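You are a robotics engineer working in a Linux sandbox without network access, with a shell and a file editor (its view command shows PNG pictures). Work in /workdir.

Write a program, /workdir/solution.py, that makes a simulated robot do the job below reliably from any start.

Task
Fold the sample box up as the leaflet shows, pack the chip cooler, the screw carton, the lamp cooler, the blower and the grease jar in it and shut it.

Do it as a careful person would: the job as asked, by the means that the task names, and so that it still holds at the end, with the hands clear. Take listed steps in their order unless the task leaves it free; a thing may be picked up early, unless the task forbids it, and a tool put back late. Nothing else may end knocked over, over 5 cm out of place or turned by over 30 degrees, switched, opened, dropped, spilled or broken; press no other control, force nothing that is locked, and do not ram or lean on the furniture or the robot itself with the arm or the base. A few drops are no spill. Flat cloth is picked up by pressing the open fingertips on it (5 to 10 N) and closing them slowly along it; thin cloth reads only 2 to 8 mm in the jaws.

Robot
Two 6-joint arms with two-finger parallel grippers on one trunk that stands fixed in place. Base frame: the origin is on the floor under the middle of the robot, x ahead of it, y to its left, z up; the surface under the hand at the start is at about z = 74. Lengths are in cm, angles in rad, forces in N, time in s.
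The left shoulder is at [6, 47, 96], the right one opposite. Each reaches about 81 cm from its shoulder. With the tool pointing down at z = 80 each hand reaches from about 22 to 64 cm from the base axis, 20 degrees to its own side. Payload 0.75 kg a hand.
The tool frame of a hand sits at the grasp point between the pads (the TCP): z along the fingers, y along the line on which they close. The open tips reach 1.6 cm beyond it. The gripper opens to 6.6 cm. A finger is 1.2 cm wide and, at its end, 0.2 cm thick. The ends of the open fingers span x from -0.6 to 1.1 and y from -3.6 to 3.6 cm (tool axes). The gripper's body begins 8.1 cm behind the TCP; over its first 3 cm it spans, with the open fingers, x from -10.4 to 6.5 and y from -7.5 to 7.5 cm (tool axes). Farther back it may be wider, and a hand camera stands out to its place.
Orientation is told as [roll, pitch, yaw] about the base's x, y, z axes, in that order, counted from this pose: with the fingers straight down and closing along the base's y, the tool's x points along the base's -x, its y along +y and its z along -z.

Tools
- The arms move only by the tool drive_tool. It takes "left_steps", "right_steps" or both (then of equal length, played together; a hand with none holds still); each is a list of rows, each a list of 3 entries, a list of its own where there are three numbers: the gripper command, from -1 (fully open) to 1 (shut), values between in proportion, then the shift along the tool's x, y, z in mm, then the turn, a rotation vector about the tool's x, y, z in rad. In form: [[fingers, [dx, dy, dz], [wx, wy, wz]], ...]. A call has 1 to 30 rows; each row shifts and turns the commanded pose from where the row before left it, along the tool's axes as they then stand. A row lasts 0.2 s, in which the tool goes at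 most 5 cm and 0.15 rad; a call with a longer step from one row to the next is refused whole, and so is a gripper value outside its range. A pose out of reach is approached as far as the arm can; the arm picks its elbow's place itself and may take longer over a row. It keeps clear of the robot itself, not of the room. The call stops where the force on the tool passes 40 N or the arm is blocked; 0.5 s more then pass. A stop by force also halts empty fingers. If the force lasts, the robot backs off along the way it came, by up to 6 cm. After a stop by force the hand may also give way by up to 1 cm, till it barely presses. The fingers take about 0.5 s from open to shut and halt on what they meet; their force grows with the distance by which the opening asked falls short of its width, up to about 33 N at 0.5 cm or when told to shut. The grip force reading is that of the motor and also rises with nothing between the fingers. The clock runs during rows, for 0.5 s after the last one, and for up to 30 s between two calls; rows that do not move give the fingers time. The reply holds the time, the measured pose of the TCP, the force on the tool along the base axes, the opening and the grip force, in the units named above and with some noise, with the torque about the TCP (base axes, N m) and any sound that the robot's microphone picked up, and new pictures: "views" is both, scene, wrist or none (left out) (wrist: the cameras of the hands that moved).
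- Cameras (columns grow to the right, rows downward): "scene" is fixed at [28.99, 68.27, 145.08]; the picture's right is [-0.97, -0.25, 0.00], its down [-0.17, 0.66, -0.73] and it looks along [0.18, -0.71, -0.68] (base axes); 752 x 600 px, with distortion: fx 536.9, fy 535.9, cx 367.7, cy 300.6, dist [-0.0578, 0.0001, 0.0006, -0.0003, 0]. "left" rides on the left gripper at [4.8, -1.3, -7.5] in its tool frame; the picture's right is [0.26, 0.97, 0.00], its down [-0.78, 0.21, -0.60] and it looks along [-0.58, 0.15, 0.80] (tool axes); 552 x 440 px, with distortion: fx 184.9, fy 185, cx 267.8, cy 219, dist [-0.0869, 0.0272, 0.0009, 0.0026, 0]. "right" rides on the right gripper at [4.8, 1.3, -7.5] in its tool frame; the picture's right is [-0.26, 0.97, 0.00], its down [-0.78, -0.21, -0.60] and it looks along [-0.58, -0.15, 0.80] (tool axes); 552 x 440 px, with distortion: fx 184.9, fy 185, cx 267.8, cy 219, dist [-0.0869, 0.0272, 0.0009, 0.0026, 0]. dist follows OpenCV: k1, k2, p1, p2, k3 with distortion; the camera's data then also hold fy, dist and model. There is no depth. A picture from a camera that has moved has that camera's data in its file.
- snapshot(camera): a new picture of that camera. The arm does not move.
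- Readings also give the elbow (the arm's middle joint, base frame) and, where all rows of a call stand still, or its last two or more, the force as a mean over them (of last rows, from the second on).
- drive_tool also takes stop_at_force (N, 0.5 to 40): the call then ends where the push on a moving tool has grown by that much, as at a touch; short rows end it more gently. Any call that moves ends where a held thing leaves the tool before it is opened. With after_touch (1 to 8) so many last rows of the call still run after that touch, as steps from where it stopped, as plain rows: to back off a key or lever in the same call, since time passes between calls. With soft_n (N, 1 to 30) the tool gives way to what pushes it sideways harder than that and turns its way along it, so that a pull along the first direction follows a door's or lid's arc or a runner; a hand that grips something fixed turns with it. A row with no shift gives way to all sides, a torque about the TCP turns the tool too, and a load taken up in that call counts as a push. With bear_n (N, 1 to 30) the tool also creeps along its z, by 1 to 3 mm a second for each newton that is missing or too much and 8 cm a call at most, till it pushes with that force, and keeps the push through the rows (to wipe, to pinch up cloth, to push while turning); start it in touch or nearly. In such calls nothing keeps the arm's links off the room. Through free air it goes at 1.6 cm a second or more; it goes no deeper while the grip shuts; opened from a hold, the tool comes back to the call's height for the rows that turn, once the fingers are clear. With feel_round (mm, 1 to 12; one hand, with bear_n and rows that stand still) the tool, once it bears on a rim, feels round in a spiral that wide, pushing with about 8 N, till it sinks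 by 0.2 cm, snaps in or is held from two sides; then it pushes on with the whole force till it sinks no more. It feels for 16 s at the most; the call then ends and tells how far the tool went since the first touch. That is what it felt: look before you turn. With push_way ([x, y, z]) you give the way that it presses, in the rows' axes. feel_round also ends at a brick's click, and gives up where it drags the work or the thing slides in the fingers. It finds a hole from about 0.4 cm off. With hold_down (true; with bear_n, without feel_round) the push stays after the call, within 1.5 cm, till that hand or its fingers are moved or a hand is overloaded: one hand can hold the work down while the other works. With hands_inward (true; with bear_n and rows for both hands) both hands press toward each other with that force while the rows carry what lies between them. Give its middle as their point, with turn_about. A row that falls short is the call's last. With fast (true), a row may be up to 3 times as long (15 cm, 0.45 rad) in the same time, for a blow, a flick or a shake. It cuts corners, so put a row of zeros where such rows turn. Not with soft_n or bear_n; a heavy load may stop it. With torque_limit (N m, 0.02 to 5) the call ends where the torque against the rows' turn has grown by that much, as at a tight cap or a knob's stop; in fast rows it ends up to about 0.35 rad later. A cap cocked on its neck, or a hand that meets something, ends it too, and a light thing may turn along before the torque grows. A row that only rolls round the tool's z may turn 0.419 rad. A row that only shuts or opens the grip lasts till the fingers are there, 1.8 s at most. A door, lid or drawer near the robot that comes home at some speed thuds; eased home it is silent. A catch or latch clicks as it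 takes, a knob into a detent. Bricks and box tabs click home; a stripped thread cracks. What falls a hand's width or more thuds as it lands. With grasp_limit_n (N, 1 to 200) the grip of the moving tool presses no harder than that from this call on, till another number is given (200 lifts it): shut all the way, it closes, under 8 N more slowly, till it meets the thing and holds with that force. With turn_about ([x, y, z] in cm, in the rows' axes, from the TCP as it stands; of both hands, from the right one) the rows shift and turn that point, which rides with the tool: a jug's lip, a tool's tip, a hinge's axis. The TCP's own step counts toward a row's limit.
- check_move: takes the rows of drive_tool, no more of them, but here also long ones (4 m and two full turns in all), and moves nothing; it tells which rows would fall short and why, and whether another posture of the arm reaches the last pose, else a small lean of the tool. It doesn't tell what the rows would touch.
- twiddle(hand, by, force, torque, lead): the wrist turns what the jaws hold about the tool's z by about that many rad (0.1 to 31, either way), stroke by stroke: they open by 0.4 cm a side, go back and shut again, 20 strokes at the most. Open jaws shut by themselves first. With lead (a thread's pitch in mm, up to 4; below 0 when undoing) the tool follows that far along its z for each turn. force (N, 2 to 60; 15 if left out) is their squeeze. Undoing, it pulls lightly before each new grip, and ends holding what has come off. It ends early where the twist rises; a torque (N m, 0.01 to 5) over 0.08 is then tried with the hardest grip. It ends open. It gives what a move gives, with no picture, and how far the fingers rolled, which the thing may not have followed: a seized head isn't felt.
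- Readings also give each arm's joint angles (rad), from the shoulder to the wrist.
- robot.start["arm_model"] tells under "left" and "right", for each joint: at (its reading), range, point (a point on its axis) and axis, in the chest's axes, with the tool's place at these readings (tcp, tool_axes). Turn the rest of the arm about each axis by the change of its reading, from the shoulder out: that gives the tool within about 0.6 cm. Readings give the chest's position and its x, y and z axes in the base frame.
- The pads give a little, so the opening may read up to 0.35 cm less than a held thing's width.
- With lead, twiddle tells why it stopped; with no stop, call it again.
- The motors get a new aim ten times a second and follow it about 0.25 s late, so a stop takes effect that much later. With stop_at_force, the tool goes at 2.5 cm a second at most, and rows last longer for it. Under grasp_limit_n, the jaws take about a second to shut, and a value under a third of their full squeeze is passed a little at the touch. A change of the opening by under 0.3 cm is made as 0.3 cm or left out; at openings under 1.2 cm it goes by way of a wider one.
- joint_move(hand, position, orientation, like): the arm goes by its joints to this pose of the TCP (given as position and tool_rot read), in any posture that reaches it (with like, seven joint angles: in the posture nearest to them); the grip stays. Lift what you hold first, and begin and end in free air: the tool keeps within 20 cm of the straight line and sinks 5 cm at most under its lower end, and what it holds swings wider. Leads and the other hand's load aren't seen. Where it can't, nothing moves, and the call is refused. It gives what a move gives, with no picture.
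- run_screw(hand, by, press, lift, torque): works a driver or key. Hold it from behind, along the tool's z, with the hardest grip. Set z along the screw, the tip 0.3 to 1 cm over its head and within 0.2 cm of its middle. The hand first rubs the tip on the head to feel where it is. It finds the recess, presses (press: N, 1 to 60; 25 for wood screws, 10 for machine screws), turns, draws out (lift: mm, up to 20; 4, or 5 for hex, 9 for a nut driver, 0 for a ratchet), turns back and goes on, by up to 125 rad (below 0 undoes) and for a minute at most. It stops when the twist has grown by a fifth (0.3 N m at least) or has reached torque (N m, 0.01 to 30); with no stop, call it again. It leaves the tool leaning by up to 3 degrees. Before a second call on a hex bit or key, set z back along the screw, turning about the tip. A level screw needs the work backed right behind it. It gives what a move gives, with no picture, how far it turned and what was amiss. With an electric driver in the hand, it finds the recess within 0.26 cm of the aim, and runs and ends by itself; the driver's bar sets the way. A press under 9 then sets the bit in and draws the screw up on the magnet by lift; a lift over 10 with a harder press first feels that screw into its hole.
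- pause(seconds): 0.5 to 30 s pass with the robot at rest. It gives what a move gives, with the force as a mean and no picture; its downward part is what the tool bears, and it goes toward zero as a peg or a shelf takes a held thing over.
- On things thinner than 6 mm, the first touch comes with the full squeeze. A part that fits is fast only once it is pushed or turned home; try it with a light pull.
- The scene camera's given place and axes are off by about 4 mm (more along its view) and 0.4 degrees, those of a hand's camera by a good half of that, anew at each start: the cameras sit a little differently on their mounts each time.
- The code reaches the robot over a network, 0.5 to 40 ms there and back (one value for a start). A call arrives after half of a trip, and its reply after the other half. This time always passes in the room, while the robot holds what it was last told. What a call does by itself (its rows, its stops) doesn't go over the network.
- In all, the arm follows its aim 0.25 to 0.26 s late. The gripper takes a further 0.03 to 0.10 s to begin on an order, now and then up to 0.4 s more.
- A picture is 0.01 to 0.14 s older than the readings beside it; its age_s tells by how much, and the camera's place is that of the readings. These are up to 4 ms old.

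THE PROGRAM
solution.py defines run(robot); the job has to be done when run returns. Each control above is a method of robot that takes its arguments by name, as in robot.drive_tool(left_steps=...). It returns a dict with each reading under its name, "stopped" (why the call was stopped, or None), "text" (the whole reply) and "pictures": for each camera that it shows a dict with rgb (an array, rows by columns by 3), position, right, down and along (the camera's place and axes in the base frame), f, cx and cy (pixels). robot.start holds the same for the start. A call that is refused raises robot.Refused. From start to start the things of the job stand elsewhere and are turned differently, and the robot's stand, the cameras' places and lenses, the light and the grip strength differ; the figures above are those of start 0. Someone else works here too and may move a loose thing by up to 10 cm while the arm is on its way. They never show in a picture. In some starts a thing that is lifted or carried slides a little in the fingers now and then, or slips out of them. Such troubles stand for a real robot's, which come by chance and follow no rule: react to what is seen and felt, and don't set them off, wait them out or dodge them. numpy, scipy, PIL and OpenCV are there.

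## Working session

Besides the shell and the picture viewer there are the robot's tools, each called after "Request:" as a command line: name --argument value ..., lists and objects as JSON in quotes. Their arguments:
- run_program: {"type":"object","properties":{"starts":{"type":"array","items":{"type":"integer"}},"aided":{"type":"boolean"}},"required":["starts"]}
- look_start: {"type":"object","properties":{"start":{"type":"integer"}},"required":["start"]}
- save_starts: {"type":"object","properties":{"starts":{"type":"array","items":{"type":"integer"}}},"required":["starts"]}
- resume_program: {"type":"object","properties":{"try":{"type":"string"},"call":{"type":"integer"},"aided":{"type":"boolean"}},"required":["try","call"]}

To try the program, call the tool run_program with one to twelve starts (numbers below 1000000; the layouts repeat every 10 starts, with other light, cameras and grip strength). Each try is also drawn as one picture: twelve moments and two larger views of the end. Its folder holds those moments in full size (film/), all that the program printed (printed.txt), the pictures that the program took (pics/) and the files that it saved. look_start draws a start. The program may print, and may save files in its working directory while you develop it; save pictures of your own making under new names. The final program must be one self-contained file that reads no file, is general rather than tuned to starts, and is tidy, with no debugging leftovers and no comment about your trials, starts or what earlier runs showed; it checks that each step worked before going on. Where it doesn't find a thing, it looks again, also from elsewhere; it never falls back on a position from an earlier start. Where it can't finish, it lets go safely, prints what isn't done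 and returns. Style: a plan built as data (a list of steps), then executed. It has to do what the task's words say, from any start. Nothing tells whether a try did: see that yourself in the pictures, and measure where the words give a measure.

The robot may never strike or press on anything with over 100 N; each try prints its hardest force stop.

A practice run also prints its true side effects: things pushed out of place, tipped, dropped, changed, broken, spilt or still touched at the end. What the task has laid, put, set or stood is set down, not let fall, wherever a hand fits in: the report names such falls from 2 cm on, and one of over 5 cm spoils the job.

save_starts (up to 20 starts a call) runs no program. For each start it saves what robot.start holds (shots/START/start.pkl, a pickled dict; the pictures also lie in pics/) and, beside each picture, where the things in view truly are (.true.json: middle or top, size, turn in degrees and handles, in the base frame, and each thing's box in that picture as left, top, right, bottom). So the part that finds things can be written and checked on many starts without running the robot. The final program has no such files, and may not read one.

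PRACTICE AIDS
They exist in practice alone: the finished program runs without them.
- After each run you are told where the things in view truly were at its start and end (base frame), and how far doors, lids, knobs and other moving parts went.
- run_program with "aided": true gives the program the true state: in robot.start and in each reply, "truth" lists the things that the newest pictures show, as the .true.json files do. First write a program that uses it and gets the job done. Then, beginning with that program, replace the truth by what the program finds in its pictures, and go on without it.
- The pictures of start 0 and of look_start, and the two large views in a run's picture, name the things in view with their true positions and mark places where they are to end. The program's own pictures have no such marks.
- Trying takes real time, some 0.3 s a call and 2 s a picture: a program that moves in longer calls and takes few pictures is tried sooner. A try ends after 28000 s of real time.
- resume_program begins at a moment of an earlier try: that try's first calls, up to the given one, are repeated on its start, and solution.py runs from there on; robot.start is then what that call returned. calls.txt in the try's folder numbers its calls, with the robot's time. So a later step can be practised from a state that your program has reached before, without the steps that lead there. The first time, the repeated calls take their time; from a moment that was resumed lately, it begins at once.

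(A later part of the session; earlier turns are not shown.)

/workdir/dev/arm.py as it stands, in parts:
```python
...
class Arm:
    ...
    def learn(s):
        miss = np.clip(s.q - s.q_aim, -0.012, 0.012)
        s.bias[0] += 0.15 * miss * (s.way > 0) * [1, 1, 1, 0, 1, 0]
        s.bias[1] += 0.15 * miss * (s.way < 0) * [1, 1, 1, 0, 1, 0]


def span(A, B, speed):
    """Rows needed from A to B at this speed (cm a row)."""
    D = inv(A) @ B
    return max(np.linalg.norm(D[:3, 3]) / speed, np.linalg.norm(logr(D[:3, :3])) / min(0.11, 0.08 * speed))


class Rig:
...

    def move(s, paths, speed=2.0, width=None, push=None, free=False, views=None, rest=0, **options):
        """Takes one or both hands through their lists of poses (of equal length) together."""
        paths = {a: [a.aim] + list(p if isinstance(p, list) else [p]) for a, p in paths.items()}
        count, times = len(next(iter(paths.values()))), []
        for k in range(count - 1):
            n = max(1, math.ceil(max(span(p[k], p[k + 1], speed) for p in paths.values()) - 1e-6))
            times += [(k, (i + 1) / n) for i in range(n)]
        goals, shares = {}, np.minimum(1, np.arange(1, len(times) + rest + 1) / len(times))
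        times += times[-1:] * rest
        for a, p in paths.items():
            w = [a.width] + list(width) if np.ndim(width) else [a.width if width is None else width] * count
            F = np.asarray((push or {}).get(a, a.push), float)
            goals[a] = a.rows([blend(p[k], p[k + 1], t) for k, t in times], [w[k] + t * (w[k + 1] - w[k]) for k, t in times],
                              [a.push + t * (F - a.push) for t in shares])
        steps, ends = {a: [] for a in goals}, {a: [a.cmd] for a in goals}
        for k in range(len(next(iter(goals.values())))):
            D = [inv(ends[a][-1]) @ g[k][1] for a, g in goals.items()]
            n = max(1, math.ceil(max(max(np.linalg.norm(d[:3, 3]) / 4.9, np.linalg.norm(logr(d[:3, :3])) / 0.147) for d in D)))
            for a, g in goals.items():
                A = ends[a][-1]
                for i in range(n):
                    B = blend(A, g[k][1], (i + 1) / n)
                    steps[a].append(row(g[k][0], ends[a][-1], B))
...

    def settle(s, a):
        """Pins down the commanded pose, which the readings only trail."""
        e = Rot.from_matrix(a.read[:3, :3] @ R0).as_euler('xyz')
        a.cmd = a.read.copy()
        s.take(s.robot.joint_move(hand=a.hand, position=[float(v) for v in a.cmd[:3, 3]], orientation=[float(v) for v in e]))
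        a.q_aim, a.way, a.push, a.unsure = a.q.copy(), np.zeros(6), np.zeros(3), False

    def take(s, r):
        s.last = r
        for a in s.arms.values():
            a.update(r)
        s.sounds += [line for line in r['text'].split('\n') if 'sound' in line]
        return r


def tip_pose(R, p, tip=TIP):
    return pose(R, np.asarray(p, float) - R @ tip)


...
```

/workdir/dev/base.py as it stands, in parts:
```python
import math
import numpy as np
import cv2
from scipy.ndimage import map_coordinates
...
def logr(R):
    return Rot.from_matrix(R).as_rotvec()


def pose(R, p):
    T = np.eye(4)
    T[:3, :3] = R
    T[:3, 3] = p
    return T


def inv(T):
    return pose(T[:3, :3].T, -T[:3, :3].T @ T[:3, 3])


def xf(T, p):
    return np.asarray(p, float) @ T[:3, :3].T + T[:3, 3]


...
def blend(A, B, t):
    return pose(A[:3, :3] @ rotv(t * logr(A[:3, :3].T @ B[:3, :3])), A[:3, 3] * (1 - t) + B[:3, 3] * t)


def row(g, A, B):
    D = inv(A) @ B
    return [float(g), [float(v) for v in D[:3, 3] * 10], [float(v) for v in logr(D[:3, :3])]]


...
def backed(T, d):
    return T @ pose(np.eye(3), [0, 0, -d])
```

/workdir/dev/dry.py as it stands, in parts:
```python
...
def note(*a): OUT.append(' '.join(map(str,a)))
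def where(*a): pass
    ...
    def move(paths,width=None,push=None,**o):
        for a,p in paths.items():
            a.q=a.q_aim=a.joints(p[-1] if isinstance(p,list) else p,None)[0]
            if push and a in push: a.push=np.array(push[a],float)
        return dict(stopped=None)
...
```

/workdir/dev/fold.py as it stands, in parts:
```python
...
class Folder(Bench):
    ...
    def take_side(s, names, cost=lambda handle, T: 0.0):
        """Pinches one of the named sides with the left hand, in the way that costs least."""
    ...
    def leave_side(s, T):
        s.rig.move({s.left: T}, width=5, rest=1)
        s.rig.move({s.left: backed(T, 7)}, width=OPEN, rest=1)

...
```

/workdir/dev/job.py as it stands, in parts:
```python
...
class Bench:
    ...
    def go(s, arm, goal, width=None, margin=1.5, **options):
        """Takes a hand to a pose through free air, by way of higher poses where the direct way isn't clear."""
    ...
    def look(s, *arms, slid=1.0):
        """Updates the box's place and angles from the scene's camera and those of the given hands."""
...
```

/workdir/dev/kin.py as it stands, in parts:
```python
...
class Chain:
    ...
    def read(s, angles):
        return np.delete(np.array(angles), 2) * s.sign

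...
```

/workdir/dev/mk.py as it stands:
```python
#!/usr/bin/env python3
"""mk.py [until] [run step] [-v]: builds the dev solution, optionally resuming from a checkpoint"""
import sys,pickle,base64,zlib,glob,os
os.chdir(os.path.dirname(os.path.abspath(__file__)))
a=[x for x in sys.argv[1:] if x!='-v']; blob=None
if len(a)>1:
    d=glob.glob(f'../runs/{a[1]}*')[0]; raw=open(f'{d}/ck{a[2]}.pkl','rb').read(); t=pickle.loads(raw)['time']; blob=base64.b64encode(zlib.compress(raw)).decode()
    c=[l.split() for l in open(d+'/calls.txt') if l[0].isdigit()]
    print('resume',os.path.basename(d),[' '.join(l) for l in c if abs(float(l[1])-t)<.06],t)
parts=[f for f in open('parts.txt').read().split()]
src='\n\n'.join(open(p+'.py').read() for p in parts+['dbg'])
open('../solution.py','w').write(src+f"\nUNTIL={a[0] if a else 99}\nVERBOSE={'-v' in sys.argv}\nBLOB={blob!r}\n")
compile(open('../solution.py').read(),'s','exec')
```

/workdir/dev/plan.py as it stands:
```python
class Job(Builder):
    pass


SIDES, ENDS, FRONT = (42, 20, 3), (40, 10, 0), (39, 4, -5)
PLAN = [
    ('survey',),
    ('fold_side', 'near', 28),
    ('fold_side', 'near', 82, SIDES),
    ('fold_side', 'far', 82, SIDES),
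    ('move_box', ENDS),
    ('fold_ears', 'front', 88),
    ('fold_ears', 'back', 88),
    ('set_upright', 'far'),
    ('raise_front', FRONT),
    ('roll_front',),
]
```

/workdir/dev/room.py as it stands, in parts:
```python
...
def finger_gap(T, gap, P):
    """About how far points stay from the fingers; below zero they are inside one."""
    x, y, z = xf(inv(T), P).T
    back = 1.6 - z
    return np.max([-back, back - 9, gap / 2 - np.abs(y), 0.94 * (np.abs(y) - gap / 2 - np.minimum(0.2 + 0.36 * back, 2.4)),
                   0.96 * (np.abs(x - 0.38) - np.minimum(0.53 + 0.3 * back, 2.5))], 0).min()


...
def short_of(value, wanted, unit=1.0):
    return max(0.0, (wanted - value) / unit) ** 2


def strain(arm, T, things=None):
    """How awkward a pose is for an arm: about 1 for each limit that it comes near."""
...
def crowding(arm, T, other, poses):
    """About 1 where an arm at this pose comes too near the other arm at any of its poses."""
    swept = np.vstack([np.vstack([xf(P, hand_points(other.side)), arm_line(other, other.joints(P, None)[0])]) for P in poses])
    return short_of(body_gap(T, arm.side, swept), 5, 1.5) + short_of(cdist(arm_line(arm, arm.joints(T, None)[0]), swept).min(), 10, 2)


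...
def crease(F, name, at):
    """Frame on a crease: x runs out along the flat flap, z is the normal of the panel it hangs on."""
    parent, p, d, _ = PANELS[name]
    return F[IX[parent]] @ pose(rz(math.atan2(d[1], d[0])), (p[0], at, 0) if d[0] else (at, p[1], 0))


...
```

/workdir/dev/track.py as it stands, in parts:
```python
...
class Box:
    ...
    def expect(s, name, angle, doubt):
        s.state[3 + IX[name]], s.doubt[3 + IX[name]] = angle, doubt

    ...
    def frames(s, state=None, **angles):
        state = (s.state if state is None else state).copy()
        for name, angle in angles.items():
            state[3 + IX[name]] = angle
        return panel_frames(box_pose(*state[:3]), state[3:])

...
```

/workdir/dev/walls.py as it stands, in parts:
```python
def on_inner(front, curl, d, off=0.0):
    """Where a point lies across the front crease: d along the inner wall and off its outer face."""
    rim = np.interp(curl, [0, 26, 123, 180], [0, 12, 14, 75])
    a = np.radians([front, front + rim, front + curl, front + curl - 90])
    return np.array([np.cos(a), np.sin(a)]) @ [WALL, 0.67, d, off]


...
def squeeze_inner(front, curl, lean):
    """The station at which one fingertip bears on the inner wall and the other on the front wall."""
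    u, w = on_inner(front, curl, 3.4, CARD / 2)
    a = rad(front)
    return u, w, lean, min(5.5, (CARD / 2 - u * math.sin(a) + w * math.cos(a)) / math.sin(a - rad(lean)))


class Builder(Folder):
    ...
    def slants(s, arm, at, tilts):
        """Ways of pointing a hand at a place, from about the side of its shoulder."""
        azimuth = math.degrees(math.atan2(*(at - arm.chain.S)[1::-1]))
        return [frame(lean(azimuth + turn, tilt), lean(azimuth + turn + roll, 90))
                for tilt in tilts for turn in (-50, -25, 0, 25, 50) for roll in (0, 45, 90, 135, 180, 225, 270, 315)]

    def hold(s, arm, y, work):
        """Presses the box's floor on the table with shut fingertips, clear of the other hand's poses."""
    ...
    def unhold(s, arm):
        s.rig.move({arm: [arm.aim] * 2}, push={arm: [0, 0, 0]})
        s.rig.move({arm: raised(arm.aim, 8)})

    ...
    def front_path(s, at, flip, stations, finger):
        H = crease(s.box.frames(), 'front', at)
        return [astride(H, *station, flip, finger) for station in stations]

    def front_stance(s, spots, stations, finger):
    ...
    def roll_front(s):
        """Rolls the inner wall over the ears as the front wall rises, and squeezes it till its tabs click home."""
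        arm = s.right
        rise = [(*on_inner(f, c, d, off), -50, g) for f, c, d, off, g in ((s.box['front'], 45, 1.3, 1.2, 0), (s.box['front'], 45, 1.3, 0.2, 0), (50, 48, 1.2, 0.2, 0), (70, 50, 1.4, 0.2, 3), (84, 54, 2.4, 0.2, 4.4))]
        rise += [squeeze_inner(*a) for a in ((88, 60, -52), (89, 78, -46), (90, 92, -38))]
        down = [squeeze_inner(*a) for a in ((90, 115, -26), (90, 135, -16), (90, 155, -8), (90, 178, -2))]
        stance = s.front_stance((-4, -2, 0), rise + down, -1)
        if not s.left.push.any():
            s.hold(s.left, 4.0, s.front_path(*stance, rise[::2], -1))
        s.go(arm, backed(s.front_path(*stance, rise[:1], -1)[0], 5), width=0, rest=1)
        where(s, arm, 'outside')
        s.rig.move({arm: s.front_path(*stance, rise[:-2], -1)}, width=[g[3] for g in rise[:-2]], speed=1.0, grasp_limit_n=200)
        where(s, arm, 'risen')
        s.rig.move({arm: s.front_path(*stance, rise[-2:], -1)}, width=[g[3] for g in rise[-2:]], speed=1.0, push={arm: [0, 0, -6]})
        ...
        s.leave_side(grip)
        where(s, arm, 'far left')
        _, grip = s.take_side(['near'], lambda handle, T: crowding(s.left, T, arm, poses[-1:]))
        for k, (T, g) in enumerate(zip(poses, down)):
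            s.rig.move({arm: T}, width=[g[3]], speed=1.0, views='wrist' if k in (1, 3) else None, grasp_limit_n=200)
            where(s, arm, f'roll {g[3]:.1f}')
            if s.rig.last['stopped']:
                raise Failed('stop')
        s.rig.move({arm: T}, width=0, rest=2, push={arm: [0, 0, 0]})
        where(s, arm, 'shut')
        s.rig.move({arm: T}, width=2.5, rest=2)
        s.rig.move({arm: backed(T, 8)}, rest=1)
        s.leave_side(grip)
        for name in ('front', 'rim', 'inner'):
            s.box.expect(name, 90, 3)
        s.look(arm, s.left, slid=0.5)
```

Request:
resume_program --try "055_start1" --call 608 --aided true

```text
start 1: the program ran to its end; ended at 959 s after 20 calls; force stops 0; side effects: sample box front is still touched; sample box inner is still touched; sample box left side is still touched; picture: runs/057_start1/film.png
truly, at the start (base frame, cm): sample box middle [42.0, 3.9, 74.1], turned 13.0 degrees; chip cooler middle [36.5, -21.9, 75.2], turned -65.0 degrees; sample box inside top [42.0, 4.0, 74.3], turned 13.0 degrees; screw carton middle [42.6, -34.2, 75.1], turned -107.0 degrees; lamp cooler middle [46.3, -25.4, 75.2], turned -98.0 degrees; blower middle [60.3, -19.6, 75.0], turned -125.0 degrees; grease jar middle [57.0, -35.9, 75.4], turned -105.0 degrees; sample box left side middle [29.6, 1.0, 74.1], turned to 0.0 degrees (shut 90.0, open 0.0); sample box left back ear middle [27.1, 11.9, 74.1], turned to 0.0 degrees (shut 90.0, open 0.0); sample box left front ear middle [32.1, -9.9, 74.1], turned to -0.0 degrees (shut 90.0, open 0.0); sample box back wall middle [39.5, 14.8, 74.1], turned to -0.0 degrees (shut 90.0, open 0.0); sample box front wall middle [44.5, -7.1, 74.1],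 turned to -0.0 degrees (shut 90.0, open 0.0); sample box wall top middle [45.2, -9.9, 74.1], turned to -0.0 degrees (shut 90.0, open 0.0); sample box left lid wing middle [25.6, 23.0, 74.1], turned to 0.0 degrees (shut 90.0, open 0.0); sample box inner wall middle [45.8, -12.6, 74.1], turned to -0.0 degrees (shut 90.0, open 0.0); sample box lid middle [37.1, 25.3, 74.1], turned to -0.0 degrees (shut 90.0, open 0.0)
truly, at the end (base frame, cm): sample box middle [39.8, 4.2, 74.2], turned -5.0 degrees; chip cooler middle [36.5, -21.9, 75.2], turned -65.0 degrees; sample box inside top [39.8, 4.3, 74.3], turned -5.0 degrees; screw carton middle [42.6, -34.2, 75.1], turned -107.0 degrees; lamp cooler middle [46.3, -25.4, 75.2], turned -98.0 degrees; blower middle [60.3, -19.6, 75.0], turned -125.0 degrees; grease jar middle [57.0, -35.9, 75.4], turned -105.0 degrees; sample box inner wall middle [39.2, -2.6, 78.1], turned to 124.8 degrees (shut 90.0, open 0.0); sample box wall top middle [39.0, -4.4, 79.6], turned to 11.7 degrees (shut 90.0, open 0.0); sample box front wall middle [39.0, -4.5, 76.7], turned to 89.8 degrees (shut 90.0, open 0.0); sample box left back ear middle [33.3, 13.5, 76.7], turned to 82.1 degrees (shut 90.0, open 0.0); sample box left side middle [29.7, 5.1, 76.7], turned to 89.7 degrees (shut 90.0, open 0.0); sample box back wall middle [40.9, 15.3, 74.2], turned to -0.0 degrees (shut 90.0, open 0.0); sample box right side middle [50.1, 3.2, 76.7], turned to 85.5 degrees (shut 90.0, open 0.0); sample box left lid wing middle [30.3, 27.4, 74.2], turned to 0.1 degrees (shut 90.0, open 0.0); sample box right back ear middle [48.1, 12.0, 76.9], turned to 84.6 degrees (shut 90.0, open 0.0)
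truly, parts that move: sample box left side turns from 90 (shut) to 0 (open) degrees: 0 at the start, 0 to 89.7 on the way, 89.7 at the end; sample box left back ear turns from 90 (shut) to 0 (open) degrees: 0 at the start, 0 to 82.1 on the way, 82.1 at the end; sample box left front ear turns from 90 (shut) to 0 (open) degrees: -0 at the start, -0 to 96 on the way, 89.4 at the end; sample box back wall turns from 90 (shut) to 0 (open) degrees: -0 at the start, -0 to -0 on the way, -0 at the end; sample box front wall turns from 90 (shut) to 0 (open) degrees: -0 at the start, -0 to 90.8 on the way, 89.8 at the end; sample box wall top turns from 90 (shut) to 0 (open) degrees: -0 at the start, -0 to 11.8 on the way, 11.7 at the end; sample box left lid wing turns from 90 (shut) to 0 (open) degrees: 0 at the start, 0 to 0.1 on the way, 0.1 at the end; sample box inner wall turns from 90 (shut) to 0 (open) degrees: -0 at the start, -0 to 124.8 on the way, 124.8 at the end
FAILED stop
```

```bash
cd /workdir/dev; ./n; ls ../runs/057_start1/pics
```

```text
/workdir/runs/057_start1
928 == 9 roll_front
928 front (-2, -1) 0.2
933 outside r tip[-1.9 -19. 6.8] err[0.1 0. -0.2] gap0.0 g20.0 F[3. 2. 6.] n77 f81 nF82 fF81 nB82 fB85 F28 R3 I42 [39.8 4.2 -5.] 
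937 risen r tip[-1.7 -7.6 5.8] err[0.3 -0.2 0.1] gap4.94 g0.5 F[-8. -11. 7.] n77 f79 nF88 fF88 nB82 fB85 F85 R6 I57 [39.8 4.2 -5.] 
938 level r tip[-1.7 -6.9 4.8] err[0.3 0. 0.4] gap4.79 g4.2 F[-4. -6. 11.] n77 f79 nF96 fF92 nB82 fB85 F91 R7 I76 [39.8 4.2 -5.] 
941 take ('far', 4.5, -1, -24) 1.6
942 look#0 574 0.88 [39.5 4.2 -5.] n78 f80 nF95 fF95 nB83 fB86 F89 R11 I82 | d[-0.3 -0. -0.] n78 f79 nF94 fF89 nB82 fB85 F89 R10 I83
946 took l tip[10.2 4.4 2.2] err[0. -0.1 0.] gap0.19 g25.5 F[-4. 5. 5.] n79 f89 nF94 fF90 nB82 fB85 F89 R10 I85 [39.8 4.2 -5.] 
949 far left r tip[-1.7 -7.1 4.2] err[0.3 -0.1 -0.1] gap4.69 g1.3 F[-2. -3. 7.] n79 f84 nF94 fF90 nB82 fB85 F89 R10 I86 [39.8 4.2 -5.] 
949 take ('near', 4.5, 1, 12) 0.7
952 look#1 597 0.90 [39.5 4.2 -5.] n79 f84 nF95 fF95 nB83 fB86 F89 R10 I82 | d[-0.3 -0. 0.] n79 f84 nF94 fF89 nB82 fB85 F89 R10 I86
956 took l tip[-10.1 4.2 2.] err[0. -0.3 0.] gap0.19 g25.9 F[1. -0. 5.] n90 f84 nF90 fF89 nB82 fB85 F89 R10 I87 [39.8 4.2 -5.] 
957 roll 3.8 r tip[-1.7 -7.5 3.5] err[0.2 -0.4 -0.1] gap3.69 g1.8 F[-8. -10. 7.] n90 f84 nF89 fF89 nB82 fB85 F86 R12 I109 [39.8 4.2 -5.] 
957 STOP row 3 (right hand): the held thing left the tool; the commanded pose is now the
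959 roll 3.1 r tip[-1.8 -7.5 2.9] err[0. 0. 0.] gap2.93 g1.0 F[-1. -2. 0.] n90 f86 nF89 fF89 nB82 fB85 F90 R12 I125 [39.8 4.2 -5.] STOP 
665_scene.json
665_scene.png
673_scene.json
673_scene.png
674_left.json
674_left.png
680_scene.json
680_scene.png
681_left.json
681_left.png
685_right.json
685_right.png
```

```bash
cd /workdir; grep -rh "held thing left" runs/*/printed.txt runs/*/notes.txt runs/*/calls.txt 2>/dev/null | cut -c1-400 | sort | uniq -c | sort -rn | head; tail -5 runs/057_start1/calls.txt | cut -c1-300; grep -rh "stopped in" runs/*/printed.txt | cut -c1-330 | sed 's/[0-9.]\+/N/g' | sort | uniq -c | sort -rn | head -8
```

```text
      1 957 STOP stopped in row 3 (right hand): the held thing left the tool; the commanded pose is now the
      1 479 STOP stopped in row 1 (left hand): the held thing left the tool; the commanded pose is now the 
624 952.0 s snapshot
625 953.9 s drive_tool
626 956.1 s drive_tool
627 957.2 s drive_tool
628 958.9 s drive_tool
      5 N STOP stopped in row N (left hand): the force on the tool passed its limit at N N (the reading
      2 N STOP stopped in row N (left hand): the force on the tool passed its limit at N N (the readings
      1 y-N z-N t=N r:err[N N N] F[-N -N  N] wN  box[N, N, N] yawN tiltN  stopped in row N (right hand): the force on the tool passed its limit at N N (the readings are from after the stop); the commanded pose is now the measured one 
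      1 pushN t=N l:err[N N N] F[-N  N   N] wN r:err[N N N] F[-N -N N] wN  box[N, N, N] yawN tiltN right_side=N stopped in row N (left hand): the force on the tool passed its limit at N N (the readings are from after the stop); the commanded pose is now the measured one 
      1 press stopped in row N (left hand): the force on the tool passed its limit at N N (the readings are from after the stop); the commanded pose is now the measured one
      1 phiN  [-N  N] [-N  N] gapN gN F[ N -N  N] near=N tuck=N stopped in row N (left hand): the force on the tool passed its limit at N N (the readings are from after the stop); the commanded pose is now the measured one
      1 phiN  [-N  N ] [-N  N] gapN gN F[ N -N  N] tuck=N stopped in row N (left hand): the force on the tool passed its limit at N N (the readings are from after the stop); the commanded pose is now the measured one
      1 open    in[-N    N  N] out[N N N ] gapN gN F[-N  N  N] ltN lid_flap=N stopped in row N (left hand): the force on the tool passed its limit at N N (the readings are from after the stop); the commanded pose is now the measured one
```

View /workdir/runs/057_start1/pics/685_right.png

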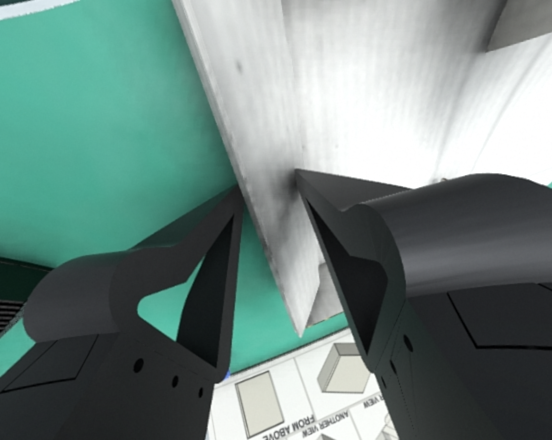

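```bash
cd /workdir/dev; python - <<'E'
s=open('arm.py').read()
a=s.index("        steps, ends = {a: [] for a in goals}")
b=s.index("    def settle(s, a):")
s=s[:a]+'''        r = s.play(goals, views, laden, options)
        if free and not r['stopped']:
            for a in paths:
                a.learn()
        return r

    def play(s, goals, views, laden, options):
        """Sends each hand's (grip, commanded pose) goals as rows; only a laden hand heeds a thing leaving its jaws."""
        done, total = 0, len(next(iter(goals.values())))
        for call in range(total + 3):
            steps, at, index = {a: [] for a in goals}, {a: a.cmd for a in goals}, []
            for k in range(done, total):
                n = math.ceil(max(span(at[a], g[k][1], 4.9, 0.147) for a, g in goals.items()) + 1e-9)
                if len(index) + n > 30:
                    break
                for a, g in goals.items():
                    way = [blend(at[a], g[k][1], i / n) for i in range(n + 1)]
                    steps[a] += [row(g[k][0], A, B) for A, B in zip(way, way[1:])]
                    at[a] = way[-1]
                index += [k] * n
            done = index[-1] + 1
            r = s.take(s.robot.drive_tool(**{a.hand + '_steps': rows for a, rows in steps.items()}, **options,
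                                          **({'views': views} if views and done == total else {})))
            short = [a for a in goals if any(k.startswith(a.hand + ' hand out of reach') for k in r)]
            for a in goals:
                a.cmd = a.read.copy() if r['stopped'] else at[a]
            if r['stopped'] and 'left the tool' in r['stopped'] and not laden:
                done = index[int(re.search(r'row (\\d+)', r['stopped'])[1]) - 1]
            elif r['stopped'] or short:
                note('SHORT' if short else 'halt')
                for a in goals:
                    a.q_aim, a.way, a.push, a.width, a.unsure = a.q.copy(), np.zeros(6), np.zeros(3), a.gap, True
                for a in short:
                    s.settle(a)
                return dict(r, stopped=r['stopped'] or 'out of reach')
            if done == total:
                break
        return r

'''+s[b:]
s=s.replace("views=None, rest=0, **options):","views=None, rest=0, laden=False, **options):")
s=s.replace('''def span(A, B, speed):
    """Rows needed from A to B at this speed (cm a row)."""
    D = inv(A) @ B
    return max(np.linalg.norm(D[:3, 3]) / speed, np.linalg.norm(logr(D[:3, :3])) / min(0.11, 0.08 * speed))''','''def span(A, B, speed, turn=None):
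    """Rows needed from A to B at this speed (cm a row)."""
    D = inv(A) @ B
    return max(np.linalg.norm(D[:3, 3]) / speed, np.linalg.norm(logr(D[:3, :3])) / (turn or min(0.11, 0.08 * speed)))''')
open('arm.py','w').write(s)
s=open('base.py').read()
s=s.replace("import math\n","import math\nimport re\n")
open('base.py','w').write(s)
E
./mk.py 10 055 9
```

```text
resume 055_start1 ['607 927.7 s drive_tool', '608 927.7 s snapshot'] 927.7
```

Request:
resume_program --try "055_start1" --call 608 --aided true

```text
start 1: the program ran to its end; ended at 968 s after 30 calls; force stops 0; side effects: none; picture: runs/058_start1/film.png
truly, at the start (base frame, cm): sample box middle [42.0, 3.9, 74.1], turned 13.0 degrees; chip cooler middle [36.5, -21.9, 75.2], turned -65.0 degrees; sample box inside top [42.0, 4.0, 74.3], turned 13.0 degrees; screw carton middle [42.6, -34.2, 75.1], turned -107.0 degrees; lamp cooler middle [46.3, -25.4, 75.2], turned -98.0 degrees; blower middle [60.3, -19.6, 75.0], turned -125.0 degrees; grease jar middle [57.0, -35.9, 75.4], turned -105.0 degrees; sample box left side middle [29.6, 1.0, 74.1], turned to 0.0 degrees (shut 90.0, open 0.0); sample box left back ear middle [27.1, 11.9, 74.1], turned to 0.0 degrees (shut 90.0, open 0.0); sample box left front ear middle [32.1, -9.9, 74.1], turned to -0.0 degrees (shut 90.0, open 0.0); sample box back wall middle [39.5, 14.8, 74.1], turned to -0.0 degrees (shut 90.0, open 0.0); sample box front wall middle [44.5, -7.1, 74.1], turned to -0.0 degrees (shut 90.0, open 0.0); sample box wall top middle [45.2, -9.9, 74.1], turned to -0.0 degrees (shut 90.0, open 0.0); sample box left lid wing middle [25.6, 23.0, 74.1], turned to 0.0 degrees (shut 90.0, open 0.0); sample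 box inner wall middle [45.8, -12.6, 74.1], turned to -0.0 degrees (shut 90.0, open 0.0); sample box lid middle [37.1, 25.3, 74.1], turned to -0.0 degrees (shut 90.0, open 0.0)
truly, at the end (base frame, cm): sample box middle [39.8, 4.0, 74.2], turned -6.0 degrees; chip cooler middle [36.5, -21.9, 75.2], turned -65.0 degrees; sample box inside top [39.8, 4.2, 74.3], turned -6.0 degrees; screw carton middle [42.6, -34.2, 75.1], turned -107.0 degrees; lamp cooler middle [46.3, -25.4, 75.2], turned -98.0 degrees; blower middle [60.3, -19.6, 75.0], turned -125.0 degrees; grease jar middle [57.0, -35.9, 75.4], turned -105.0 degrees; sample box inner wall middle [38.7, -6.3, 80.5], turned to 69.7 degrees (shut 90.0, open 0.0); sample box left back ear middle [32.7, 13.5, 77.2], turned to 82.1 degrees (shut 90.0, open 0.0); sample box wall top middle [38.6, -7.9, 78.4], turned to 14.7 degrees (shut 90.0, open 0.0); sample box front wall middle [38.8, -6.2, 76.2], turned to 51.2 degrees (shut 90.0, open 0.0); sample box left side middle [29.1, 5.1, 76.7], turned to 77.6 degrees (shut 90.0, open 0.0); sample box left front ear middle [31.1, -3.9, 77.3], turned to 81.8 degrees (shut 90.0, open 0.0); sample box right front ear middle [46.5, -5.5, 77.1], turned to 81.6 degrees (shut 90.0, open 0.0); sample box back wall middle [40.9, 15.2, 74.2], turned to -0.0 degrees (shut 90.0, open 0.0); sample box right side middle [50.2, 3.0, 76.7], turned to 82.4 degrees (shut 90.0, open 0.0)
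truly, parts that move: sample box left side turns from 90 (shut) to 0 (open) degrees: 0 at the start, 0 to 89.7 on the way, 77.6 at the end; sample box left back ear turns from 90 (shut) to 0 (open) degrees: 0 at the start, 0 to 82.1 on the way, 82.1 at the end; sample box left front ear turns from 90 (shut) to 0 (open) degrees: -0 at the start, -0 to 95.7 on the way, 81.8 at the end; sample box back wall turns from 90 (shut) to 0 (open) degrees: -0 at the start, -0 to 0.1 on the way, -0 at the end; sample box front wall turns from 90 (shut) to 0 (open) degrees: -0 at the start, -0 to 90.6 on the way, 51.2 at the end; sample box wall top turns from 90 (shut) to 0 (open) degrees: -0 at the start, -0 to 32.9 on the way, 14.7 at the end; sample box left lid wing turns from 90 (shut) to 0 (open) degrees: 0 at the start, 0 to 1.1 on the way, 1.1 at the end; sample box inner wall turns from 90 (shut) to 0 (open) degrees: -0 at the start, -0 to 124.3 on the way, 69.7 at the end
```

```bash
cd /workdir/dev; ./n | tail -n +4
```

```text
933 outside r tip[-1.9 -18.9 6.8] err[0.1 0.1 -0.2] gap0.0 g20.3 F[3. 1. 5.] n77 f81 nF82 fF81 nB82 fB85 F28 R3 I42 [39.8 4.2 -5.] 
937 risen r tip[-1.7 -7.6 5.8] err[0.3 -0.2 0.1] gap4.96 g1.0 F[-9. -12. 8.] n77 f79 nF88 fF88 nB82 fB85 F85 R6 I58 [39.8 4.2 -5.] 
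938 level r tip[-1.7 -6.9 4.8] err[0.3 0. 0.4] gap4.79 g3.5 F[-4. -6. 10.] n77 f79 nF96 fF91 nB82 fB85 F91 R7 I76 [39.8 4.2 -5.] 
941 take ('far', 4.5, -1, -24) 1.6
942 look#0 587 0.89 [39.5 4.2 -5.] n78 f80 nF95 fF95 nB83 fB86 F89 R10 I82 | d[-0.3 -0. -0.] n78 f79 nF94 fF89 nB82 fB85 F89 R10 I83
946 took l tip[10.2 4.4 2.2] err[0. -0.1 0.] gap0.21 g25.5 F[-2. 4. 6.] n79 f89 nF94 fF90 nB82 fB85 F89 R10 I85 [39.8 4.2 -5.] 
949 far left r tip[-1.7 -7.1 4.2] err[0.3 -0.1 -0.1] gap4.69 g1.2 F[-2. -3. 7.] n79 f84 nF94 fF89 nB82 fB85 F89 R10 I85 [39.8 4.2 -5.] 
949 take ('near', 4.5, 1, 12) 0.7
952 look#1 611 0.93 [39.5 4.2 -5.] n79 f84 nF95 fF95 nB83 fB86 F89 R10 I82 | d[-0.3 -0. 0.] n79 f84 nF94 fF89 nB82 fB85 F89 R10 I86
956 took l tip[-10.1 4.2 2.] err[0. -0.3 -0.] gap0.19 g25.9 F[-1. 2. 5.] n90 f84 nF90 fF89 nB82 fB85 F89 R10 I87 [39.8 4.2 -5.] 
958 roll 3.8 r tip[-1.7 -7.5 3.5] err[0.2 -0.4 -0.1] gap3.95 g0.9 F[-7. -11. 7.] n90 f83 nF90 fF89 nB82 fB85 F90 R12 I107 [39.8 4.2 -5.] 
959 roll 3.1 r tip[-1.7 -7.4 3.4] err[0.2 -0. 0.4] gap3.14 g2.6 F[-9. -12. 9.] n90 f83 nF90 fF89 nB82 fB85 F90 R13 I114 [39.8 4.2 -5.] 
960 roll 2.2 r tip[-1.7 -7.6 3.2] err[0.2 0.1 0.8] gap2.64 g15.7 F[-11. -14. 14.] n90 f84 nF90 fF89 nB82 fB85 F90 R21 I117 [39.8 4.2 -5.] 
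960 roll 1.0 r tip[-1.7 -7.7 3.1] err[0.2 0.6 1.2] gap2.3 g22.0 F[-9. -11. 15.] n90 f85 nF90 fF89 nB82 fB85 F90 R27 I118 [39.8 4.2 -5.] 
962 shut r tip[-1.7 -8. 3.] err[0.2 0.3 1.1] gap1.65 g17.6 F[-7. -10. 15.] n90 f86 nF90 fF89 nB82 fB85 F90 R33 I124 [39.8 4.2 -5.] 
968 look#2 651 0.81 [39.5 3.9 -5.5] n78 f83 nF83 fF84 nB83 fB86 F87 R90 I90 | d[-0.3 -0.1 0.5] n78 f82 nF82 fF82 nB82 fB85 F51 R15 I70 nW1
```

```bash
cd /workdir/dev; python - <<'E'
s=open('walls.py').read()
s=s.replace("""        s.rig.move({arm: T}, width=0, rest=2, push={arm: [0, 0, 0]})
        where(s, arm, 'shut')
""","""        for k in range(3):
            s.rig.move({arm: T}, width=0, rest=2, push={arm: [0, 0, 0]})
            where(s, arm, 'shut')
        for k in range(3):
            s.rig.move({arm: T}, width=arm.gap + 0.5)
            s.rig.move({arm: T}, width=0, rest=2, push={arm: [0, 0, -6 * k]}, views='wrist')
            where(s, arm, 'again')
""")
open('walls.py','w').write(s)
E
./mk.py 10 055 9
```

```text
resume 055_start1 ['607 927.7 s drive_tool', '608 927.7 s snapshot'] 927.7
```

Request:
resume_program --try "055_start1" --call 608 --aided true

```text
start 1: the program ran to its end; ended at 980 s after 38 calls; force stops 0; side effects: none; picture: runs/059_start1/film.png
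truly, at the start (base frame, cm): sample box middle [42.0, 3.9, 74.1], turned 13.0 degrees; chip cooler middle [36.5, -21.9, 75.2], turned -65.0 degrees; sample box inside top [42.0, 4.0, 74.3], turned 13.0 degrees; screw carton middle [42.6, -34.2, 75.1], turned -107.0 degrees; lamp cooler middle [46.3, -25.4, 75.2], turned -98.0 degrees; blower middle [60.3, -19.6, 75.0], turned -125.0 degrees; grease jar middle [57.0, -35.9, 75.4], turned -105.0 degrees; sample box left side middle [29.6, 1.0, 74.1], turned to 0.0 degrees (shut 90.0, open 0.0); sample box left back ear middle [27.1, 11.9, 74.1], turned to 0.0 degrees (shut 90.0, open 0.0); sample box left front ear middle [32.1, -9.9, 74.1], turned to -0.0 degrees (shut 90.0, open 0.0); sample box back wall middle [39.5, 14.8, 74.1], turned to -0.0 degrees (shut 90.0, open 0.0); sample box front wall middle [44.5, -7.1, 74.1], turned to -0.0 degrees (shut 90.0, open 0.0); sample box wall top middle [45.2, -9.9, 74.1], turned to -0.0 degrees (shut 90.0, open 0.0); sample box left lid wing middle [25.6, 23.0, 74.1], turned to 0.0 degrees (shut 90.0, open 0.0); sample box inner wall middle [45.8, -12.6, 74.1], turned to -0.0 degrees (shut 90.0, open 0.0); sample box lid middle [37.1, 25.3, 74.1], turned to -0.0 degrees (shut 90.0, open 0.0)
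truly, at the end (base frame, cm): sample box middle [39.6, 3.8, 74.2], turned -7.0 degrees; chip cooler middle [36.5, -21.9, 75.2], turned -65.0 degrees; sample box inside top [39.7, 4.0, 74.3], turned -7.0 degrees; screw carton middle [42.6, -34.2, 75.1], turned -107.0 degrees; lamp cooler middle [46.3, -25.4, 75.2], turned -98.0 degrees; blower middle [60.3, -19.6, 75.0], turned -125.0 degrees; grease jar middle [57.0, -35.9, 75.4], turned -105.0 degrees; sample box inner wall middle [38.5, -5.8, 79.9], turned to 72.6 degrees (shut 90.0, open 0.0); sample box wall top middle [38.3, -8.0, 78.5], turned to 29.4 degrees (shut 90.0, open 0.0); sample box front wall middle [38.5, -6.4, 76.2], turned to 51.9 degrees (shut 90.0, open 0.0); sample box left back ear middle [32.7, 13.4, 77.2], turned to 82.1 degrees (shut 90.0, open 0.0); sample box left front ear middle [30.8, -4.0, 77.3], turned to 81.8 degrees (shut 90.0, open 0.0); sample box left side middle [29.0, 5.0, 76.7], turned to 77.6 degrees (shut 90.0, open 0.0); sample box right front ear middle [46.2, -5.8, 77.1], turned to 81.7 degrees (shut 90.0, open 0.0); sample box back wall middle [40.9, 15.0, 74.2], turned to -0.0 degrees (shut 90.0, open 0.0); sample box right side middle [50.1, 2.6, 76.7], turned to 82.4 degrees (shut 90.0, open 0.0)
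truly, parts that move: sample box left side turns from 90 (shut) to 0 (open) degrees: 0 at the start, 0 to 90 on the way, 77.6 at the end; sample box left back ear turns from 90 (shut) to 0 (open) degrees: 0 at the start, 0 to 82.1 on the way, 82.1 at the end; sample box left front ear turns from 90 (shut) to 0 (open) degrees: -0 at the start, -0 to 94.4 on the way, 81.8 at the end; sample box back wall turns from 90 (shut) to 0 (open) degrees: -0 at the start, -0 to 0.2 on the way, -0 at the end; sample box front wall turns from 90 (shut) to 0 (open) degrees: -0 at the start, -0 to 90.6 on the way, 51.9 at the end; sample box wall top turns from 90 (shut) to 0 (open) degrees: -0 at the start, -0 to 57.4 on the way, 29.4 at the end; sample box left lid wing turns from 90 (shut) to 0 (open) degrees: 0 at the start, 0 to 1.1 on the way, 1.1 at the end; sample box inner wall turns from 90 (shut) to 0 (open) degrees: -0 at the start, -0 to 125.5 on the way, 72.6 at the end
```

```bash
cd /workdir/dev; ./n | tail -n +13
```

```text
957 took l tip[-10.1 4.2 2.] err[0. -0.3 -0.] gap0.19 g25.9 F[-0. 2. 6.] n90 f84 nF90 fF89 nB82 fB85 F89 R10 I87 [39.8 4.2 -5.] 
958 roll 3.8 r tip[-1.7 -7.6 3.4] err[0.2 -0.5 -0.2] gap3.91 g1.1 F[-7. -11. 6.] n90 f83 nF90 fF89 nB82 fB85 F88 R12 I110 [39.8 4.2 -5.] 
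960 roll 3.1 r tip[-1.7 -7.5 3.1] err[0.2 -0.1 0.1] gap2.98 g2.3 F[-8. -12. 8.] n90 f84 nF90 fF89 nB82 fB85 F90 R13 I120 [39.8 4.1 -6.] 
961 roll 2.2 r tip[-1.7 -7.7 3.] err[0.2 0. 0.6] gap2.49 g9.7 F[-8. -12. 13.] n90 f85 nF90 fF89 nB82 fB85 F90 R22 I121 [39.8 4.1 -6.] 
962 roll 1.0 r tip[-1.8 -7.9 2.8] err[0.2 0.4 0.9] gap1.88 g18.9 F[-10. -12. 13.] n90 f86 nF90 fF89 nB82 fB85 F90 R29 I126 [39.8 4.1 -6.] 
963 shut r tip[-1.7 -8.2 2.6] err[0.2 0.1 0.7] gap1.35 g20.0 F[-12. -18. 11.] n90 f87 nF90 fF89 nB82 fB85 F90 R41 I125 [39.8 4.1 -6.] 
964 shut r tip[-1.7 -8.3 2.5] err[0.2 -0. 0.6] gap1.06 g25.9 F[-11. -17. 12.] n90 f87 nF90 fF89 nB82 fB85 F91 R48 I125 [39.8 4.1 -6.] 
965 shut r tip[-1.7 -8.4 2.5] err[0.2 -0.1 0.6] gap0.89 g26.0 F[-8. -14. 11.] n90 f88 nF90 fF89 nB82 fB85 F91 R54 I123 [39.8 4.1 -5.] 
969 again r tip[-1.8 -8.4 2.5] err[0.2 -0.2 0.6] gap0.86 g23.5 F[6. 9. 2.] n90 f88 nF90 fF89 nB82 fB85 F91 R55 I123 [39.8 4.1 -6.] 
972 again r tip[-1.7 -8.5 2.4] err[0.2 -0.2 0.5] gap0.84 g23.0 F[-7. -12. 14.] n90 f88 nF90 fF89 nB82 fB85 F91 R57 I122 [39.8 4.1 -6.] 
974 again r tip[-1.9 -8.4 1.7] err[0.1 -0.2 -0.2] gap0.82 g25.2 F[-7. -10. 9.] n90 f88 nF90 fF89 nB82 fB85 F91 R57 I122 [39.8 4.1 -6.] 
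980 look#2 754 0.86 [39.3 3.7 -6.4] n78 f82 nF105 fF87 nB83 fB86 F46 R86 I90 | d[-0.3 -0.1 0.6] n78 f82 nF82 fF82 nB82 fB85 F52 R29 I73 nW1
```

```bash
cd /workdir/dev; python - <<'E'
s=open('walls.py').read()
a=s.index("        down = [squeeze_inner(")
s=s[:a]+'''        down = [squeeze_inner(*a) for a in ((90, 115, -34), (90, 138, -30))]
        stance = s.front_stance((-4, -2), rise + down, -1)
        if not s.left.push.any():
            s.hold(s.left, 4.0, s.front_path(*stance, rise[::2], -1))
        s.go(arm, backed(s.front_path(*stance, rise[:1], -1)[0], 5), width=0, rest=1)
        s.rig.move({arm: s.front_path(*stance, rise[:-2], -1)}, width=[g[3] for g in rise[:-2]], speed=1.0, grasp_limit_n=200)
        s.rig.move({arm: s.front_path(*stance, rise[-2:], -1)}, width=[g[3] for g in rise[-2:]], speed=1.0, push={arm: [0, 0, -6]})
        where(s, arm, 'level')
        for name, angle in (('front', 90), ('rim', 9), ('inner', 80), ('near_front', 92), ('far_front', 92)):
            s.box.expect(name, angle, 4)
        poses = s.front_path(*stance, down, -1)
        s.unhold(s.left)
        _, grip = s.take_side(['far'])
        s.leave_side(grip)
        _, grip = s.take_side(['near'], lambda handle, T: crowding(s.left, T, arm, poses[-1:]))
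        s.rig.move({arm: poses}, width=[g[3] for g in down], speed=1.0, rest=1)
        where(s, arm, 'down')
        s.leave_side(grip)
        for name, angle in (('rim', 14), ('inner', 120), ('near', 86), ('far', 86)):
            s.box.expect(name, angle, 4)
        s.stance_ = stance

    def seat_front(s):
        """One hand pushes the inner wall against the ears while the other presses the rim down till the tabs click."""
        left, right, stance = s.left, s.right, s.stance_
        H = crease(s.box.frames(), 'front', 4.5)
        spots = [xf(H, np.insert(on_inner(90, curl, 4.0, off), 1, 0)) for curl, off in ((135, 1.5), (140, 0.3), (160, 0.3), (180, 0.2))]
        press = s.front_path(*stance, [(-2.4, 5.3, -50, 4), (-1.9, 4.6, -55, 3.6)], -1)
        things = s.things(['base', 'inner'])

        def cost(R):
            poses = [tip_pose(R, p) for p in spots[::3]]
            return sum(strain(left, T, things) + short_of(finger_gap(T, 0, things), 0.8, 0.5) + crowding(left, T, right, [right.aim]) for T in poses) + \\
                3 * short_of(R[:, 2] @ H[:3, 0], 0.6, 0.2)
        R = min(s.slants(left, spots[1], (35, 45, 55)), key=cost)
        note('poke', round(cost(R), 1), np.round(s.box.pose[:3, :3].T @ R, 1).T.tolist())
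        path = [tip_pose(R, p) for p in spots]
        s.go(left, backed(path[0], 6), width=0)
        s.rig.move({left: path[:-1]}, speed=1.0)
        s.rig.move({left: path[-1:]}, speed=0.5, push={left: 5 * H[:3, 0]}, rest=2, views='wrist')
        where(s, left, 'poked')
        s.rig.move({right: press}, width=[4, 3.6], speed=1.0, push={right: [0, 0, 0]})
        for force in (10, 16, 22, 28):
            s.rig.move({right: [press[-1]] * 2}, push={right: [0, 0, -force]}, rest=1, views='wrist')
            where(s, right, f'press {force}')
        s.rig.move({right: press[0]}, push={right: [0, 0, 0]})
        s.rig.move({left: backed(path[-1], 7)}, push={left: [0, 0, 0]})
        s.rig.move({right: backed(press[0], 7)}, rest=1)
        for name in ('front', 'rim', 'inner'):
            s.box.expect(name, 90, 3)
        s.look(left, right, slid=0.5)
'''
open('walls.py','w').write(s)
s=open('plan.py').read()
s=s.replace("    ('roll_front',),\n","    ('roll_front',),\n    ('seat_front',),\n")
open('plan.py','w').write(s)
E
./mk.py 11 055 9
```

```text
resume 055_start1 ['607 927.7 s drive_tool', '608 927.7 s snapshot'] 927.7
```

Request:
resume_program --try "055_start1" --call 608 --aided true

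```text
start 1: the program ran to its end; ended at 983 s after 36 calls; force stops 0; side effects: none; picture: runs/060_start1/film.png
truly, at the start (base frame, cm): sample box middle [42.0, 3.9, 74.1], turned 13.0 degrees; chip cooler middle [36.5, -21.9, 75.2], turned -65.0 degrees; sample box inside top [42.0, 4.0, 74.3], turned 13.0 degrees; screw carton middle [42.6, -34.2, 75.1], turned -107.0 degrees; lamp cooler middle [46.3, -25.4, 75.2], turned -98.0 degrees; blower middle [60.3, -19.6, 75.0], turned -125.0 degrees; grease jar middle [57.0, -35.9, 75.4], turned -105.0 degrees; sample box left side middle [29.6, 1.0, 74.1], turned to 0.0 degrees (shut 90.0, open 0.0); sample box left back ear middle [27.1, 11.9, 74.1], turned to 0.0 degrees (shut 90.0, open 0.0); sample box left front ear middle [32.1, -9.9, 74.1], turned to -0.0 degrees (shut 90.0, open 0.0); sample box back wall middle [39.5, 14.8, 74.1], turned to -0.0 degrees (shut 90.0, open 0.0); sample box front wall middle [44.5, -7.1, 74.1], turned to -0.0 degrees (shut 90.0, open 0.0); sample box wall top middle [45.2, -9.9, 74.1], turned to -0.0 degrees (shut 90.0, open 0.0); sample box left lid wing middle [25.6, 23.0, 74.1], turned to 0.0 degrees (shut 90.0, open 0.0); sample box inner wall middle [45.8, -12.6, 74.1], turned to -0.0 degrees (shut 90.0, open 0.0); sample box lid middle [37.1, 25.3, 74.1], turned to -0.0 degrees (shut 90.0, open 0.0)
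truly, at the end (base frame, cm): sample box middle [44.8, 4.7, 74.2], turned -37.0 degrees; chip cooler middle [36.5, -21.9, 75.2], turned -65.0 degrees; sample box inside top [44.9, 4.8, 74.3], turned -37.0 degrees; screw carton middle [42.6, -34.2, 75.1], turned -107.0 degrees; lamp cooler middle [46.3, -25.4, 75.2], turned -98.0 degrees; blower middle [60.3, -19.6, 75.0], turned -125.0 degrees; grease jar middle [57.0, -35.9, 75.4], turned -105.0 degrees; sample box inner wall middle [38.6, -3.5, 80.4], turned to 76.1 degrees (shut 90.0, open 0.0); sample box wall top middle [37.6, -4.9, 78.5], turned to 10.5 degrees (shut 90.0, open 0.0); sample box right side middle [53.2, -1.6, 76.7], turned to 82.3 degrees (shut 90.0, open 0.0); sample box front wall middle [38.6, -3.5, 76.2], turned to 51.7 degrees (shut 90.0, open 0.0); sample box right front ear middle [45.7, -6.9, 77.1], turned to 81.7 degrees (shut 90.0, open 0.0); sample box right back ear middle [56.0, 7.0, 77.1], turned to 85.1 degrees (shut 90.0, open 0.0); sample box left front ear middle [33.2, 2.4, 77.3], turned to 81.7 degrees (shut 90.0, open 0.0); sample box left side middle [36.2, 11.1, 76.7], turned to 77.5 degrees (shut 90.0, open 0.0); sample box back wall middle [51.5, 13.7, 74.2], turned to -0.0 degrees (shut 90.0, open 0.0)
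truly, parts that move: sample box left side turns from 90 (shut) to 0 (open) degrees: 0 at the start, 0 to 89.3 on the way, 77.5 at the end; sample box left back ear turns from 90 (shut) to 0 (open) degrees: 0 at the start, 0 to 82.1 on the way, 81.7 at the end; sample box left front ear turns from 90 (shut) to 0 (open) degrees: -0 at the start, -0 to 95.6 on the way, 81.7 at the end; sample box back wall turns from 90 (shut) to 0 (open) degrees: -0 at the start, -3 to 3.5 on the way, -0 at the end; sample box front wall turns from 90 (shut) to 0 (open) degrees: -0 at the start, -0 to 90.5 on the way, 51.7 at the end; sample box wall top turns from 90 (shut) to 0 (open) degrees: -0 at the start, -0 to 24.5 on the way, 10.5 at the end; sample box left lid wing turns from 90 (shut) to 0 (open) degrees: 0 at the start, 0 to 0.1 on the way, 0.1 at the end; sample box inner wall turns from 90 (shut) to 0 (open) degrees: -0 at the start, -0 to 128.2 on the way, 76.1 at the end
```

```bash
cd /workdir/dev; ./n | tail -n +9
```

```text
952 look#1 495 0.88 [39.5 4.2 -5.] n79 f84 nF92 fF92 nB84 fB86 F89 R11 I83 | d[-0.3 -0. -0.] n79 f84 nF93 fF89 nB82 fB85 F88 R10 I86
956 took l tip[-10.2 1.9 1.8] err[-0. -0.1 -0.1] gap0.21 g25.5 F[-0. 1. 5.] n89 f84 nF90 fF89 nB82 fB85 F88 R10 I87 [39.8 4.2 -5.] 
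958 down r tip[-1.7 -7.4 3.] err[0.2 0. 0.5] gap3.4 g2.7 F[-7. -9. 11.] n89 f84 nF90 fF89 nB82 fB85 F90 R14 I114 [39.8 4.2 -5.] 
960 == 10 seat_front
960 poke 9.5 [[-1.0, 0.1, -0.0], [0.1, 0.7, -0.7], [-0.1, -0.7, -0.7]]
971 poked l tip[5.1 -8.5 2.5] err[0.6 -0.7 1.2] gap0.0 g20.0 F[-4. 22. 6.] n86 f86 nF90 fF89 nB82 fB85 F90 R24 I124 K-1 [41.9 2.8 -21.] 
973 STOP row 3 (right hand): the held thing left the tool; the commanded pose is now the
975 press 10 r tip[-2.5 -8. 2.9] err[-0.5 -0.2 -0.3] gap3.36 g18.4 F[0. 6. 9.] n87 f87 nF90 fF89 nB82 fB87 F90 R23 I126 K-3 [43.5 1.5 -41.] 
976 press 16 r tip[-2.5 -8.2 2.9] err[-0.5 -0.4 -0.3] gap3.42 g20.1 F[2. 11. 12.] n87 f87 nF90 fF89 nB82 fB86 F90 R22 I127 K-3 [43.5 1.5 -41.] 
978 press 22 r tip[-2.4 -8.3 2.8] err[-0.4 -0.5 -0.3] gap3.46 g21.6 F[4. 14. 19.] n87 f87 nF90 fF89 nB82 fB86 F90 R23 I128 K-3 [43.5 1.4 -41.] 
979 press 28 r tip[-2.4 -8.4 2.8] err[-0.4 -0.6 -0.3] gap3.51 g22.7 F[2. 14. 27.] n87 f87 nF90 fF89 nB82 fB86 F90 R24 I127 K-3 [43.5 1.4 -41.] 
983 look#2 249 0.44 x10 [44.4 4.7 -36.8] n78 f80 nF92 fF85 nB83 fB85 F92 R90 I90 | d[-0.4 0. 0.2] n78 f82 nF82 fF82 nB82 fB85 F52 R10 I76
```

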